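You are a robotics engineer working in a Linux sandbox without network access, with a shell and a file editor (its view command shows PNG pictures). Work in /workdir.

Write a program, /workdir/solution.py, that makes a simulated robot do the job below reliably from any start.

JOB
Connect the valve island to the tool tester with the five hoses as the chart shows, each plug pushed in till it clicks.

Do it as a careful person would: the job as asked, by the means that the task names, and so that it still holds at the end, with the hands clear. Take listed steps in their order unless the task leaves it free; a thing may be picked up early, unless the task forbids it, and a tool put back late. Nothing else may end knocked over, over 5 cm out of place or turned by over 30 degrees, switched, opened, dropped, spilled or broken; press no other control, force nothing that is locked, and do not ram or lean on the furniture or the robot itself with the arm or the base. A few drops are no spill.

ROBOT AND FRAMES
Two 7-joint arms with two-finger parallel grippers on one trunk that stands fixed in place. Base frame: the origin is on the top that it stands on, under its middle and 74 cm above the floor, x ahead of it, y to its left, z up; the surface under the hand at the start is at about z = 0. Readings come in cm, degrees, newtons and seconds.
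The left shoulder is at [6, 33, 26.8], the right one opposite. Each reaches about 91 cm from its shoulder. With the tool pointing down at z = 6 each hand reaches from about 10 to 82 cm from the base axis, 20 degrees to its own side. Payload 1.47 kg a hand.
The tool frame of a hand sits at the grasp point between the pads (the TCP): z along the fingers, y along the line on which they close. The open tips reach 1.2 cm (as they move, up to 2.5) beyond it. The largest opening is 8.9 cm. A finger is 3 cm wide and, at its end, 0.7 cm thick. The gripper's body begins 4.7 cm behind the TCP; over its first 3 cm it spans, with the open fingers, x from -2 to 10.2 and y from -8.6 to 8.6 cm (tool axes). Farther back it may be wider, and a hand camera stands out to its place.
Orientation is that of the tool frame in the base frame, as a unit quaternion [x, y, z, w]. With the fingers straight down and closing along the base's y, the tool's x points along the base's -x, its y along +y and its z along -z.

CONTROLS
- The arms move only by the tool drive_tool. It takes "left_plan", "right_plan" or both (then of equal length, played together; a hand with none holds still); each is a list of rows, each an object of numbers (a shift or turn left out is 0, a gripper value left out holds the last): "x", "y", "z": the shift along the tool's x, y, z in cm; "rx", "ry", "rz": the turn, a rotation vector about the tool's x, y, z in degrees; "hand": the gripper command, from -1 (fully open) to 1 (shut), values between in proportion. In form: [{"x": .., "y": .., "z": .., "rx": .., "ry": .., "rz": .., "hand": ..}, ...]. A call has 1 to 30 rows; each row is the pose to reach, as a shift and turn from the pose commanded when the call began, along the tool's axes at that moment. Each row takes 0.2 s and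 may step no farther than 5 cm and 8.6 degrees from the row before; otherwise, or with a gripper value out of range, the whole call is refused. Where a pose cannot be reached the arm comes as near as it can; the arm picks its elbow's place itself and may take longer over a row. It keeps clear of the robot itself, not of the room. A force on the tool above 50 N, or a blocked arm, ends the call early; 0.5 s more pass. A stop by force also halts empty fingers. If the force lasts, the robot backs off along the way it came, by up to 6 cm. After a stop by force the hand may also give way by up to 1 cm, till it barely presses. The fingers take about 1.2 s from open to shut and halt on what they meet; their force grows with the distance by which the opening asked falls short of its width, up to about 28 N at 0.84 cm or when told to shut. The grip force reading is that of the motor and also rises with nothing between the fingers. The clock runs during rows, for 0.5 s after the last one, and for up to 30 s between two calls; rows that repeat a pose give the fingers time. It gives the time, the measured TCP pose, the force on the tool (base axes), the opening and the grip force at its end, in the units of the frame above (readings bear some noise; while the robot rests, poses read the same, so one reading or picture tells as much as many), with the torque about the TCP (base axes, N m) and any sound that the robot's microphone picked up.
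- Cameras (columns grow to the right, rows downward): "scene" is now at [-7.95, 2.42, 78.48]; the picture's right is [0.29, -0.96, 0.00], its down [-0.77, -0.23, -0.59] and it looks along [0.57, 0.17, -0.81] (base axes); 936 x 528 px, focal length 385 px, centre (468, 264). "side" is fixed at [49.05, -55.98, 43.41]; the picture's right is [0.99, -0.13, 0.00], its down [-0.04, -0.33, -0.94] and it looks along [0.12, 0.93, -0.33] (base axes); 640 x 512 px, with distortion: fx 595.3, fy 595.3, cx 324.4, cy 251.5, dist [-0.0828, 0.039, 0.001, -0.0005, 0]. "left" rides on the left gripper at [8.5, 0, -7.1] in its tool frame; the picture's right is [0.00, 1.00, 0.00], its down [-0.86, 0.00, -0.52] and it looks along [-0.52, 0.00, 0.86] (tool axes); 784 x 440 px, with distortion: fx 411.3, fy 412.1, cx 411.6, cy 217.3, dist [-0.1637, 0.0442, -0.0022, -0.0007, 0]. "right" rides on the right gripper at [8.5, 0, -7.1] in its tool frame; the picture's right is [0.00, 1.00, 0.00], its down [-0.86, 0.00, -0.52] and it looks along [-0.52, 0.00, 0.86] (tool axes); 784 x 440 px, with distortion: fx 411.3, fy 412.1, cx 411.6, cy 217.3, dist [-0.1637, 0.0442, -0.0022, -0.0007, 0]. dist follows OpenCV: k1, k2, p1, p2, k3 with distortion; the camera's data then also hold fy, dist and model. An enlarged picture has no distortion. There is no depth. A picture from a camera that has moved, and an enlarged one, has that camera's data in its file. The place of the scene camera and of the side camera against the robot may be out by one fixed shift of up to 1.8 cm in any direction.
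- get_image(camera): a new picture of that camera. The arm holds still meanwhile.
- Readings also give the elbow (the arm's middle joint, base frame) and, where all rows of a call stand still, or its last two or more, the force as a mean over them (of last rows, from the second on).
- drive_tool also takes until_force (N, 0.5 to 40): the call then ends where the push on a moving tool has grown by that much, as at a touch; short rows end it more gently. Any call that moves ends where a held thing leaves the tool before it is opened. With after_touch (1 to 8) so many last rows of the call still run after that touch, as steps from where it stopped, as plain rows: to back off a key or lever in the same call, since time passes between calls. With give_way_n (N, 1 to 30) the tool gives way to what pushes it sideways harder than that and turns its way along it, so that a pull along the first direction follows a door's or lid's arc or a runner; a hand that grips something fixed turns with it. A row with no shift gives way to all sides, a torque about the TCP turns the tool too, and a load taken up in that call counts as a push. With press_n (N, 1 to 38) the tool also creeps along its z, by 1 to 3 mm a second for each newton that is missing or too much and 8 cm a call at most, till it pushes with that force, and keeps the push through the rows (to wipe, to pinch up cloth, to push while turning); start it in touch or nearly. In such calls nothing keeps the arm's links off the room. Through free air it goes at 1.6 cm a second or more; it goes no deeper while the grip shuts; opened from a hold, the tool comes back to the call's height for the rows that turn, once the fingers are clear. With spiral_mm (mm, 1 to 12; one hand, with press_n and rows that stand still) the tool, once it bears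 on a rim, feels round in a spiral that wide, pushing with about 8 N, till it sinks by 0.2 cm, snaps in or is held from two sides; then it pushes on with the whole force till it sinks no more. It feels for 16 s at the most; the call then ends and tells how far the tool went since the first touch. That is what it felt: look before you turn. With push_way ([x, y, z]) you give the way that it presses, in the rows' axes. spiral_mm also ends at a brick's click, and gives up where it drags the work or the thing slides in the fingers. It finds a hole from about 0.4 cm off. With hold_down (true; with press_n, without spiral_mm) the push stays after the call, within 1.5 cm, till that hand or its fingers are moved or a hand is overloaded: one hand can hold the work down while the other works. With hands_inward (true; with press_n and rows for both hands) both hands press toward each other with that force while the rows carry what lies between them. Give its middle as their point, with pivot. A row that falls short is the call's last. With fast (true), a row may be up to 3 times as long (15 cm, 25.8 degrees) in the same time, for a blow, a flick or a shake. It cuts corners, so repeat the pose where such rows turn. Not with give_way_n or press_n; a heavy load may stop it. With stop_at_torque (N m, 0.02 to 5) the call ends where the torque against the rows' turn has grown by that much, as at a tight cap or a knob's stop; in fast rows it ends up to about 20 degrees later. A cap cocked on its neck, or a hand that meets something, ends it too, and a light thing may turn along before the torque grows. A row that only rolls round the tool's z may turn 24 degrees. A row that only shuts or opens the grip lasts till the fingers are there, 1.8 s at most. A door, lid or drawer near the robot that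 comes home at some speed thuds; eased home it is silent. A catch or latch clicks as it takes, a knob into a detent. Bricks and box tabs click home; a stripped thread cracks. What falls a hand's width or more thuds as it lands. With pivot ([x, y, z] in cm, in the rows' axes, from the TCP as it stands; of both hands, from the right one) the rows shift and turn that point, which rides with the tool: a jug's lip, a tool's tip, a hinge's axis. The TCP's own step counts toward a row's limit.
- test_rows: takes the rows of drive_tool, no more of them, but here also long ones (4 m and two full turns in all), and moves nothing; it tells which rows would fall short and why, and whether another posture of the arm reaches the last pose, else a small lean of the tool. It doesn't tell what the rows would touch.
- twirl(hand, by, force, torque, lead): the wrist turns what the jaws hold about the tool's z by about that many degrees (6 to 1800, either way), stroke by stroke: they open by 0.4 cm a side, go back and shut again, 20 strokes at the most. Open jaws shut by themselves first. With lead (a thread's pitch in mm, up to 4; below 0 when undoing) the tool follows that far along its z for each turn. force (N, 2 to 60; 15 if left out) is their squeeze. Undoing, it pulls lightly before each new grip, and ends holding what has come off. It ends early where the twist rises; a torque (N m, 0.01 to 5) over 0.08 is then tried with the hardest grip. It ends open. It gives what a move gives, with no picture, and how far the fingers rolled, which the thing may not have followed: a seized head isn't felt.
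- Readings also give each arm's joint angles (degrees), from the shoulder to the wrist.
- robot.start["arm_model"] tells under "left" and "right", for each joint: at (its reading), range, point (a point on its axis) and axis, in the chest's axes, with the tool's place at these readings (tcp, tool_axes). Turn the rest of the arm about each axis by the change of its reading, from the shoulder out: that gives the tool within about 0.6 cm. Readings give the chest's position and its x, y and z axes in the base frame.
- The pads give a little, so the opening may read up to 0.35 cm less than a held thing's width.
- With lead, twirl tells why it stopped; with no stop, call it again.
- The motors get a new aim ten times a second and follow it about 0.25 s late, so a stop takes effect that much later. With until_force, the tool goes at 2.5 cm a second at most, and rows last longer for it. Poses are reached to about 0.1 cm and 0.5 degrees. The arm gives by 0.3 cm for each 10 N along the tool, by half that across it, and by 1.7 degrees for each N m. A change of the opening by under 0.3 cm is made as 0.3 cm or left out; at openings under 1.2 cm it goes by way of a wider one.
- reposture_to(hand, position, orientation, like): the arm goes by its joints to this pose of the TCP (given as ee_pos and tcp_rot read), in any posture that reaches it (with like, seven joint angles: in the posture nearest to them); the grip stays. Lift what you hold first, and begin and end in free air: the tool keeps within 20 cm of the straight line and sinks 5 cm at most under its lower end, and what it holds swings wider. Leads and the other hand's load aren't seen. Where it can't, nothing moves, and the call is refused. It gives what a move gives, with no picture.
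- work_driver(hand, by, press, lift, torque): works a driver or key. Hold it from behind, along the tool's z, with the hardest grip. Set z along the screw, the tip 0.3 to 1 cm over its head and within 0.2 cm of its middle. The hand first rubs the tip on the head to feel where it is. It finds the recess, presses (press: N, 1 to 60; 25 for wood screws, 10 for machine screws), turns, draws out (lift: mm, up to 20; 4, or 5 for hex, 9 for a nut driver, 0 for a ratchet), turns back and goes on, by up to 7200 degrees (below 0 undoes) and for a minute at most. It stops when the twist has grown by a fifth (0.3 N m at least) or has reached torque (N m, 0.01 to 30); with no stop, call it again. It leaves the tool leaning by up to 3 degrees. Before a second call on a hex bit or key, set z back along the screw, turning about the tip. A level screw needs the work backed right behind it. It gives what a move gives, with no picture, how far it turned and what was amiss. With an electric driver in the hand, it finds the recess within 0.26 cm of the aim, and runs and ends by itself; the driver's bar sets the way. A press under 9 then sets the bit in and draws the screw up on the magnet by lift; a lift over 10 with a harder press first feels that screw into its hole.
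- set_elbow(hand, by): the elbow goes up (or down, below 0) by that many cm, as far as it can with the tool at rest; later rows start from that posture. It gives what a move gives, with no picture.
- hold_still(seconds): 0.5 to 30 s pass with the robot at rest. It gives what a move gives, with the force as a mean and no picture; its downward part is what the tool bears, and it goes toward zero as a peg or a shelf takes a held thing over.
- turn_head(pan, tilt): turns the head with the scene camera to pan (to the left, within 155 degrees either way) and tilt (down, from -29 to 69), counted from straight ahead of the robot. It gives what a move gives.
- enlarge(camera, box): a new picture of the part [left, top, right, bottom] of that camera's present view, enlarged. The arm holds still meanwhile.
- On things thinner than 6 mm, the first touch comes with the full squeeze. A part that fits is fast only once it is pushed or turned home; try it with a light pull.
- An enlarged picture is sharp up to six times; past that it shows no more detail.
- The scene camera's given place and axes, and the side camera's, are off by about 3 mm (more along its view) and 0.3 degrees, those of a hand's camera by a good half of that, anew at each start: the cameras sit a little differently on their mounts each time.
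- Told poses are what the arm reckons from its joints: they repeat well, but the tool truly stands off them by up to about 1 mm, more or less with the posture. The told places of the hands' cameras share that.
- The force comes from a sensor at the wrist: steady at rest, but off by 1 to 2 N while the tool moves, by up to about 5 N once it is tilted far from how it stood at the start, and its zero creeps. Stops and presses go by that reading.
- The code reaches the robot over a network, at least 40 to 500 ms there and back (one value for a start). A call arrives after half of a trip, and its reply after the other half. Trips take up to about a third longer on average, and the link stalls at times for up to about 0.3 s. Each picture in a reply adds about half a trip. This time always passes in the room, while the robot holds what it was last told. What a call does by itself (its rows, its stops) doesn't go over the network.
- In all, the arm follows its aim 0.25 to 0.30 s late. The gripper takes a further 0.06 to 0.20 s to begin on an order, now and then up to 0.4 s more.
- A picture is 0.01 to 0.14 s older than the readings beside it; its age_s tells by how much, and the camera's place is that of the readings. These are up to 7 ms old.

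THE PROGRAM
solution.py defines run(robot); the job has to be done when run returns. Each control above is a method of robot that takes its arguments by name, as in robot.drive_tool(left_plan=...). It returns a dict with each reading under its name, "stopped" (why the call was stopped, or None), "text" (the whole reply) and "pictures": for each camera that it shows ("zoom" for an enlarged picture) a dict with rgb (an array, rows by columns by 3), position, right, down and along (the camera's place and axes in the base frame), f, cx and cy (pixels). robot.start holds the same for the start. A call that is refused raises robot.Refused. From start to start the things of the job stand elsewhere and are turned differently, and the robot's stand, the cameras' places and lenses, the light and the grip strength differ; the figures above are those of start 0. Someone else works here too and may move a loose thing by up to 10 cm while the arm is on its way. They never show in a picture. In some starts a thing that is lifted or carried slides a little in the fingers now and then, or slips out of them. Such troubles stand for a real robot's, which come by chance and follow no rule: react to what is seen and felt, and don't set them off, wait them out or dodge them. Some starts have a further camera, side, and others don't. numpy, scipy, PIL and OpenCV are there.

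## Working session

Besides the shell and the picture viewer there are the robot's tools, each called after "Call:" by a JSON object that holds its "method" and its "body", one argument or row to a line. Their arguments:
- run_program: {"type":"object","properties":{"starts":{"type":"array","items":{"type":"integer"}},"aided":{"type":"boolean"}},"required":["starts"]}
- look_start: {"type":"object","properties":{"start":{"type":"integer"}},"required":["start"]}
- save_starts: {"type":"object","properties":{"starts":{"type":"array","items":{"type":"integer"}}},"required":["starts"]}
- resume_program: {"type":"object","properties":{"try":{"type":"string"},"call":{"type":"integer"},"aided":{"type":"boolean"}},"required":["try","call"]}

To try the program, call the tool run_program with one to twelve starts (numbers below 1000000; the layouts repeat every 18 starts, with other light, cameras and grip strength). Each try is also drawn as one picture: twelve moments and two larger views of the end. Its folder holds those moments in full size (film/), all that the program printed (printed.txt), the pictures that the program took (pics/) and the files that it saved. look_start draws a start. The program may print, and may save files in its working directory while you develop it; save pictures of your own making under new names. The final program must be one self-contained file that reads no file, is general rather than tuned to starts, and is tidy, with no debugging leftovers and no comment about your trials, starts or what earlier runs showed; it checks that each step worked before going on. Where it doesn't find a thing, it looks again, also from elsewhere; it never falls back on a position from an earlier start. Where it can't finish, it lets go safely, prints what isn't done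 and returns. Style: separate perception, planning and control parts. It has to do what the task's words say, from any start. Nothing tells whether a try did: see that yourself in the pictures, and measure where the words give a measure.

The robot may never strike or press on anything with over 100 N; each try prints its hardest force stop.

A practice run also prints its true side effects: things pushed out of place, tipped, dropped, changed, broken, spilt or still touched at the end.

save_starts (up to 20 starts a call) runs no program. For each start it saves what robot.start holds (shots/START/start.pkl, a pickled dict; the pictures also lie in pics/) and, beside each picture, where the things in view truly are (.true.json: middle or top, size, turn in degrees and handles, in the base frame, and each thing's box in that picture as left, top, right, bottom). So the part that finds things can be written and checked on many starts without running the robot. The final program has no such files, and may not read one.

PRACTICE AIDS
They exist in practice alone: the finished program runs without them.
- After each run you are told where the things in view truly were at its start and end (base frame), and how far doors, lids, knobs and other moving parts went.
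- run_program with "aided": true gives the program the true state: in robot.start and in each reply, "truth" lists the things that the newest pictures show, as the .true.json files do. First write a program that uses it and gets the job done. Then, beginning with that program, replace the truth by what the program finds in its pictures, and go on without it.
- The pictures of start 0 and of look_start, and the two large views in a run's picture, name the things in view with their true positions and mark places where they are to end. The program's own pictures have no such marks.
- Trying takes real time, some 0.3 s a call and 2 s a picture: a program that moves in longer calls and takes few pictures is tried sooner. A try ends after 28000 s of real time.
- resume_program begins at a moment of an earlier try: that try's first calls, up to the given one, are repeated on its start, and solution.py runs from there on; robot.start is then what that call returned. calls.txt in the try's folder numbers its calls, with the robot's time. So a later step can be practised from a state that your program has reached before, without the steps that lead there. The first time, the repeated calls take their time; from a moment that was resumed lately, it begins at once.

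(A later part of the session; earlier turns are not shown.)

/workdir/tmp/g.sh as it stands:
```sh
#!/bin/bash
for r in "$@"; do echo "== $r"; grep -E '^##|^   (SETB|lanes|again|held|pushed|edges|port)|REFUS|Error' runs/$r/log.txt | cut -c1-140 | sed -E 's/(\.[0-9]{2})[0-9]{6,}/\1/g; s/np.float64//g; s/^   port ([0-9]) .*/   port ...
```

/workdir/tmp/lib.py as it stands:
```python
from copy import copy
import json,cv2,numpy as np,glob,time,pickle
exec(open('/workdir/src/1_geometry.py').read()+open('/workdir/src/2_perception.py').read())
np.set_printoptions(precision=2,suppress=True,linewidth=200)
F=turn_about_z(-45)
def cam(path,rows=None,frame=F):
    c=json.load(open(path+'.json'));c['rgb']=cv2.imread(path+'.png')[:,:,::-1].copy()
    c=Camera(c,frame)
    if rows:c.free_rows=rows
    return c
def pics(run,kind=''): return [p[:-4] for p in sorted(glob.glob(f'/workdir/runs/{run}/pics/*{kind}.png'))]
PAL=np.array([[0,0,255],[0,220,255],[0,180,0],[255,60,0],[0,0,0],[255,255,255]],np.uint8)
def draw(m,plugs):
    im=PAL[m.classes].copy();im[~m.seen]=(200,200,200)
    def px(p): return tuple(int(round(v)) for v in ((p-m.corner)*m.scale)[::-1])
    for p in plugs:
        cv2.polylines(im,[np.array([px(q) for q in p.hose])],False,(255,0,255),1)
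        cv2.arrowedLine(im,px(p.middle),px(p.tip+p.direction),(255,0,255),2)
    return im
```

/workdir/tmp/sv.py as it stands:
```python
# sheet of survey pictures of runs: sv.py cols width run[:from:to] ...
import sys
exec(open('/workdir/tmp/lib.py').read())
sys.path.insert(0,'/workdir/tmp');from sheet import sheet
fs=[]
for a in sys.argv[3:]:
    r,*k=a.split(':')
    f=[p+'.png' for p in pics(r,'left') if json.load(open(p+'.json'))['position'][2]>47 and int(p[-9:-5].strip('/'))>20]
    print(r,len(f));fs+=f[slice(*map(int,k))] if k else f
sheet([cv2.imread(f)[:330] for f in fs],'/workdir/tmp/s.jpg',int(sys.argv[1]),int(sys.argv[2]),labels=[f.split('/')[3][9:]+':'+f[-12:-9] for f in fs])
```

View /workdir/tmp/s.jpg

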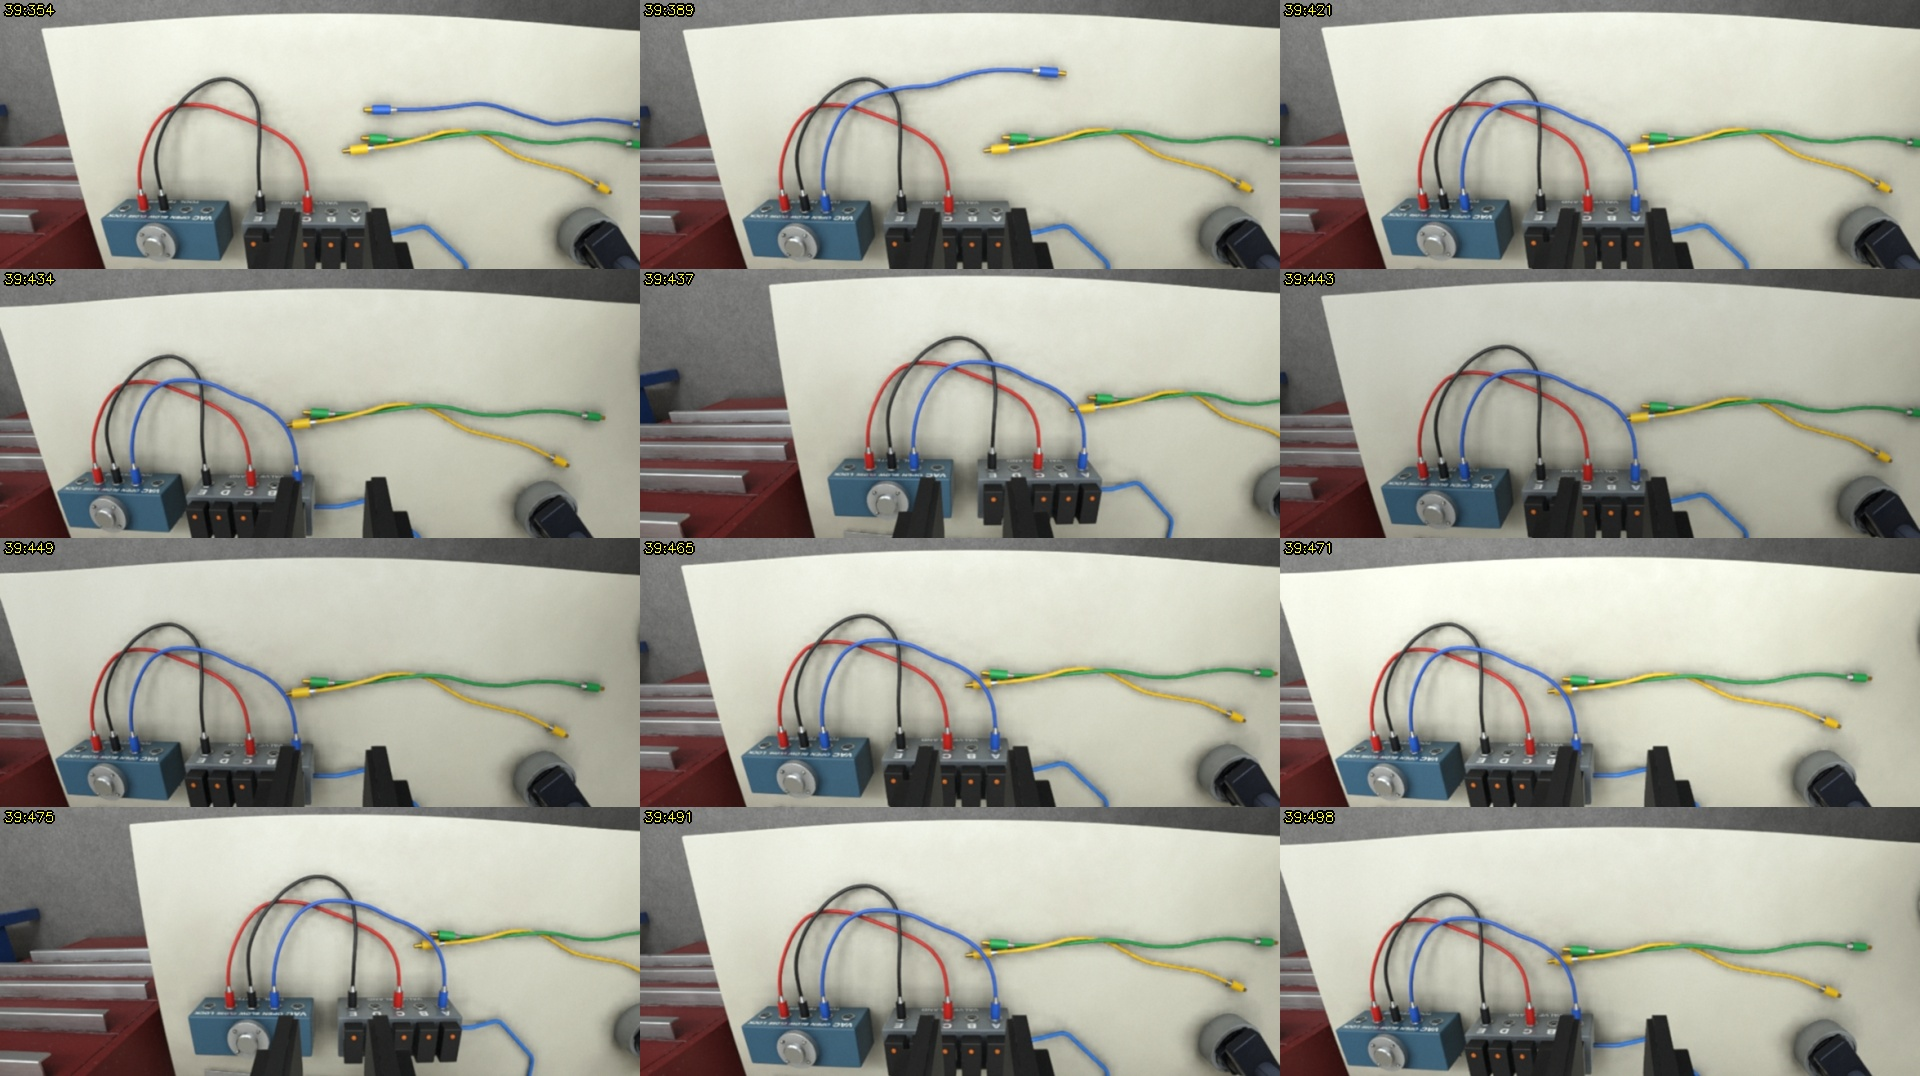

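```bash
cd /workdir && ls runs | grep -v "\." | awk -F_start '{print $2%18, $0}' | sort -k1,1n -k2,2r | awk '{a[$1]=a[$1]" "$2} END{for(i=0;i<18;i++) print i, a[i]}' | cut -c1-150
```

```text
0  026_start36 015_start18 014_start0 013_start0 012_start0 011_start0 010_start0 008_start0 007_start0 005_start0 004_start0 003_start0 002_start0
1  026_start37 016_start1 015_start1 008_start1
2  023_start2 020_start2 019_start20 019_start2 018_start2 017_start2 016_start2 015_start2 008_start2 006_start2
3  026_start39 015_start3 008_start3 006_start21
4  026_start40 014_start4 013_start4 012_start4 011_start4 010_start4 009_start4 008_start4 006_start4
5  026_start41 015_start5 008_start5 006_start23
6  026_start42 016_start6 008_start6
7  023_start7 016_start7 008_start7
8  026_start44 023_start8 018_start26 016_start26 015_start26 014_start8 009_start8 008_start8 006_start8
9  026_start45 016_start9
10  023_start10 020_start10 019_start28 019_start10 018_start10 016_start10 006_start10
11  015_start11
12  016_start12
13  015_start13 006_start13
14  018_start14 017_start14
15  023_start15 022_start15 021_start15 020_start15 019_start15
16  014_start16 006_start16
17  025_start17 024_start17 023_start17 020_start17 019_start17
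```

```bash
cd /workdir && python3 tmp/sv.py 3 600 026_start36:0:1 026_start37:0:1 023_start2:0:1 026_start39:0:1 026_start40:0:1 026_start41:0:1 026_start42:0:1 023_start7:0:1 026_start44:0:1 026_start45:0:1 023_start10:0:1 015_start11:0:1 016_start12:0:1 015_start13:0:1 018_start14:0:1 023_start15:0:1 014_start16:0:1 023_start17:0:1 > /dev/null
```

```text
(no output)
```

View /workdir/tmp/s.jpg

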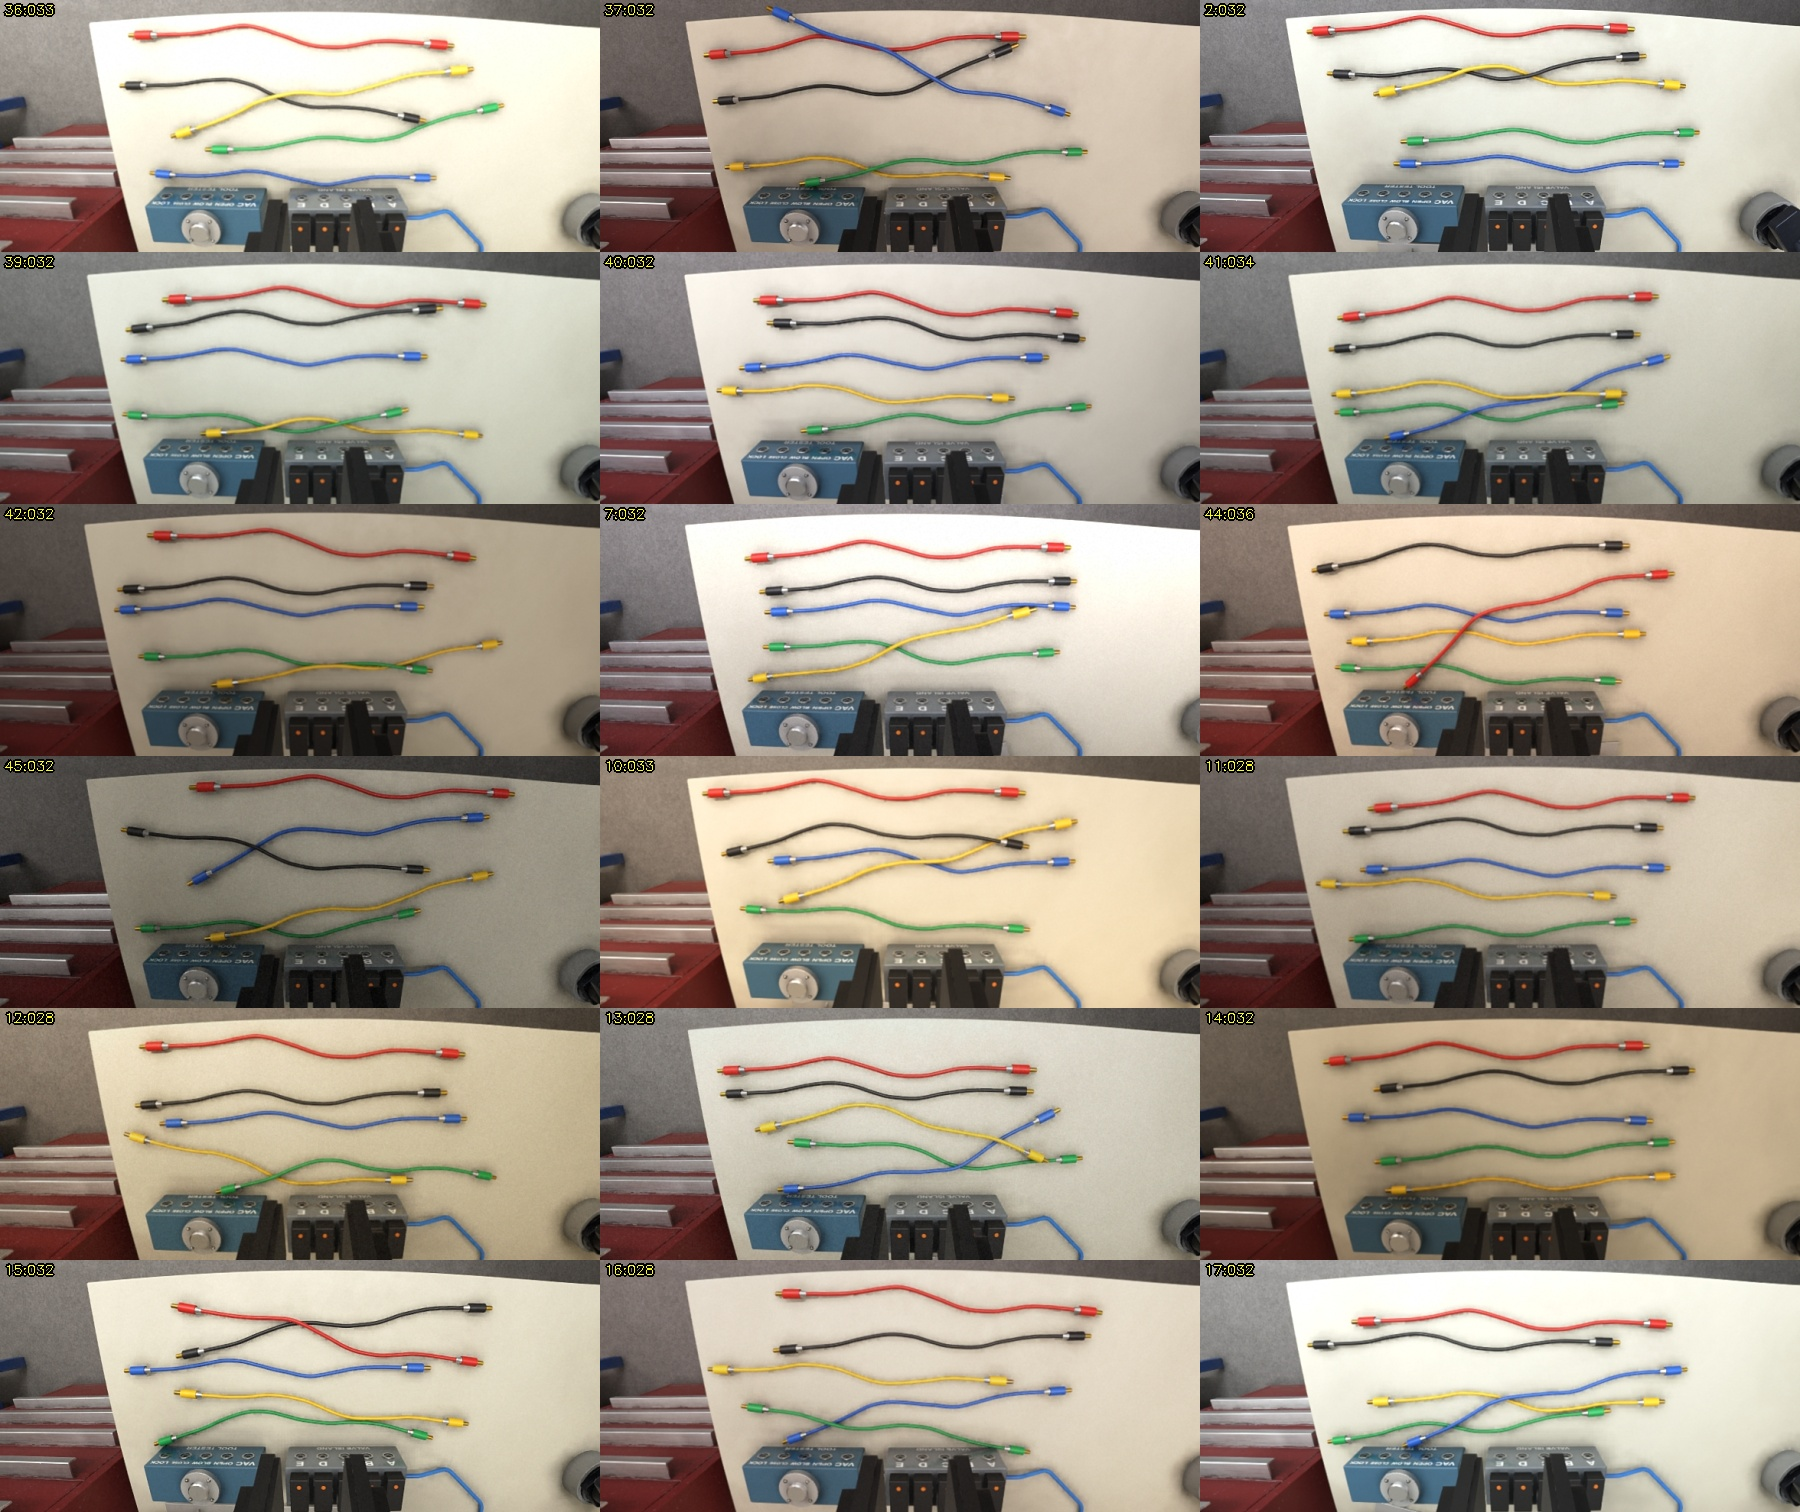

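```bash
cd /workdir && tmp/g.sh 026_start37 | cut -c1-150 | sed 's/ ht .* pu / pu /' | uniq -c | cut -c5- | head -32; grep -n -A22 "## take yellow" runs/026_start37/log.txt | head -26 | cut -c1-170; python3 tmp/sv.py 3 600 026_start37:3:12
```

```text
  1 == 026_start37
  1  
  1  ## mount [0.07 -0.05 -0.05]
  1     edges ((35.30), (91.88))
  1     lanes {'yellow': 10.4, 'green': 14.8, 'blue': 19.1, 'black': 23.5, 'red': 27.8}
  1  ## take green [13.12 38.3] r13.0 h101 HOIST ag [-0.48 -0.28] dh -0.1
  1  ## take blue [23.05 42.28] r13.1 h84 HOIST ag [-0.35 -0.15] dh 0.2
  1  79 REFUSED reposture_to travel<glide<draw_aside it found no way there; nothing moved
  1  81 REFUSED reposture_to travel<glide<draw_aside it found no way there; nothing moved
  1  ## take black [25.75 51.66] r13.1 h115  ag [-0.26 -0.33] dh 0.4
  1  ## take red [31.05 51.47] r13.1 h103  ag [-0.23 -0.22] dh 0.4
  1  ## take yellow [9.03 40.96] r2.7 h-97 roll-28  ag [-0.14 -0.13] dh 1.0
  1     SETBACK the fingers read 1.16 cm
  1  ## shift [7.74 -2.] 0.0
  1  ## take yellow [12.16 68.89] r20.3 h83 roll11  ag [-0.41 -0.12] dh -0.7
  1  ## take yellow [13.93 49.2] r12.3 h76  ag [-0.4 -0.09] dh 1.0
  1  ## take yellow [11.56 24.11] r12.2 h91  ag [-0.6 -0.19] dh 1.2
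  1  ## take yellow [11.44 24.12] r12.2 h91  ag [-0.58 -0.19] dh 0.5
  1  ## take yellow [11.47 24.14] r12.2 h91 HOIST ag [-0.57 -0.21] dh 1.6
  1  234 REFUSED reposture_to travel<glide<draw_aside it found no way there; nothing moved
  1  236 REFUSED reposture_to travel<glide<draw_aside it found no way there; nothing moved
  1  238 REFUSED reposture_to travel<glide<draw_aside it found no way there; nothing moved
  1  240 REFUSED reposture_to travel<glide<draw_aside it found no way there; nothing moved
  1  242 REFUSED reposture_to travel<glide<draw_aside it found no way there; nothing moved
  1  244 REFUSED reposture_to travel<glide<draw_aside it found no way there; nothing moved
  1 port8 ## take red [30.62 38.57] r3.5 h-89  ag [-0.14 -0.07] dh 0.0 pu True 1.19 [-1.32 -0.04 0.14]
  1 port2 ## take red [29.74 44.64] r3.5 h94  ag [-0.24 -0.27] dh 0.0 pu True 0.92 [-1.4 -0.03 -0.]
  1  ## shift [0. 8.] 0.0
  1  ## take black [20.82 42.17] r-0.3 h-89  ag [-0.2 -0.03] dh 1.0
  1 port7 ## take black [20.92 46.47] r3.5 h-87  ag [-0.15 0.06] dh -1.0 pu True 0.97 [-1.35 -0. 0.01]
  1 port4 ## take black [26.8 39.92] r3.5 h87  ag [-0.33 -0.3] dh 1.0 pu True 1.01 [-1.29 0. -0.03]
  1 port6 ## take blue [22.54 38.4] r3.5 h-96  ag [-0.09 0.14] dh 0.0 pu True 1.02 [-1.29 -0.02 -0.11]
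182:## take yellow [ 9.03 40.96] r2.7 h-97 roll-28 
183-140 190.3 travel<look_again<g p [14.91 40.24 11.89] h-97 F [-0.07  0.78  0.3 ] w 2.41 q [102, 34, -78, 123, 19, 75, -132]
184-141 get_image look<look_again<g<take
185-   plugs yellow [([8.89, 40.84], -96, 8, 0.0)]
186-   again [-0.14 -0.13] dh 1.0
187-142 191.5 follow<take<g p [13.65 40.35  9.76] h-96 F [-0.    0.71  0.4 ] w 2.41 q [101, 35, -77, 126, 21, 72, -132]
188-143 192.8 follow<touch_down<take p [10.9  40.65  4.39] h-96 F [-0.21  0.78  0.4 ] w 2.41 q [99, 37, -71, 134, 25, 63, -135]
189-144 195.2 nudge<touch_down<take p [10.18 40.69  3.04] h-96 F [-0.    0.71  1.1 ] w 2.41 q  stopped in row 9 (left hand): the force on the tool changed by as much as w
190-145 196.0 nudge<touch_down<take p [10.18 40.69  3.18] h-96 F [-0.14  0.85  0.3 ] w 2.41 q 
191-146 197.3 nudge<close_on<take p [10.15 40.67  3.08] h-96 F [-1.91 -0.07  7.  ] w 1.16 q 
192-   SETBACK the fingers read 1.16 cm
193-147 199.6 nudge<grip<let_go p [10.17 40.69  3.17] h-96 F [0.57 0.49 2.64] w 2.41 q 
194-148 201.4 follow<rise<let_go p [10.07 40.74 19.76] h-96 F [-0.    0.99  0.3 ] w 2.41 q [123, 32, -104, 127, 13, 85, -134]
195-149 203.5 travel<survey<handle_next p [20.75 62.33 38.51] h0 F [-0.57 -0.14  0.1 ] w 2.41 q [65, 42, -102, 83, 52, 100, -72]
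196-150 get_image look<survey<handle_next<advance
197-   plugs red [([30.6, 39.42], 91, 49, 0.0)]
198-   plugs yellow [([11.25, 86.42], 90, 104, 0.0), ([8.9, 41.0], -96, 104, 0.0)]
199-   plugs green [([16.4, 40.94], 85, 58, 0.0)]
200-   plugs blue [([22.57, 39.74], 86, 54, 4.8)]
201-   plugs black [([20.9, 39.25], 91, 53, 0.0)]
202-## shift [ 7.74 -2.  ] 0.0
203:## take yellow [12.16 68.89] r20.3 h83 roll11 
204-151 206.6 travel<look_again<g p [14.56 68.58 12.55] h83 F [0.14 0.42 0.3 ] w 2.41 q [56, 59, -80, 100, 49, 77, 2]
205-152 get_image look<look_again<g<take
206-   again [-0.41 -0.12] dh -0.7
207-153 207.8 follow<take<g p [13.59 68.5  10.13] h82 F [-0.21  0.49  0.4 ] w 1.68 q [57, 60, -79, 103, 50, 73, 0]
026_start37 30
```

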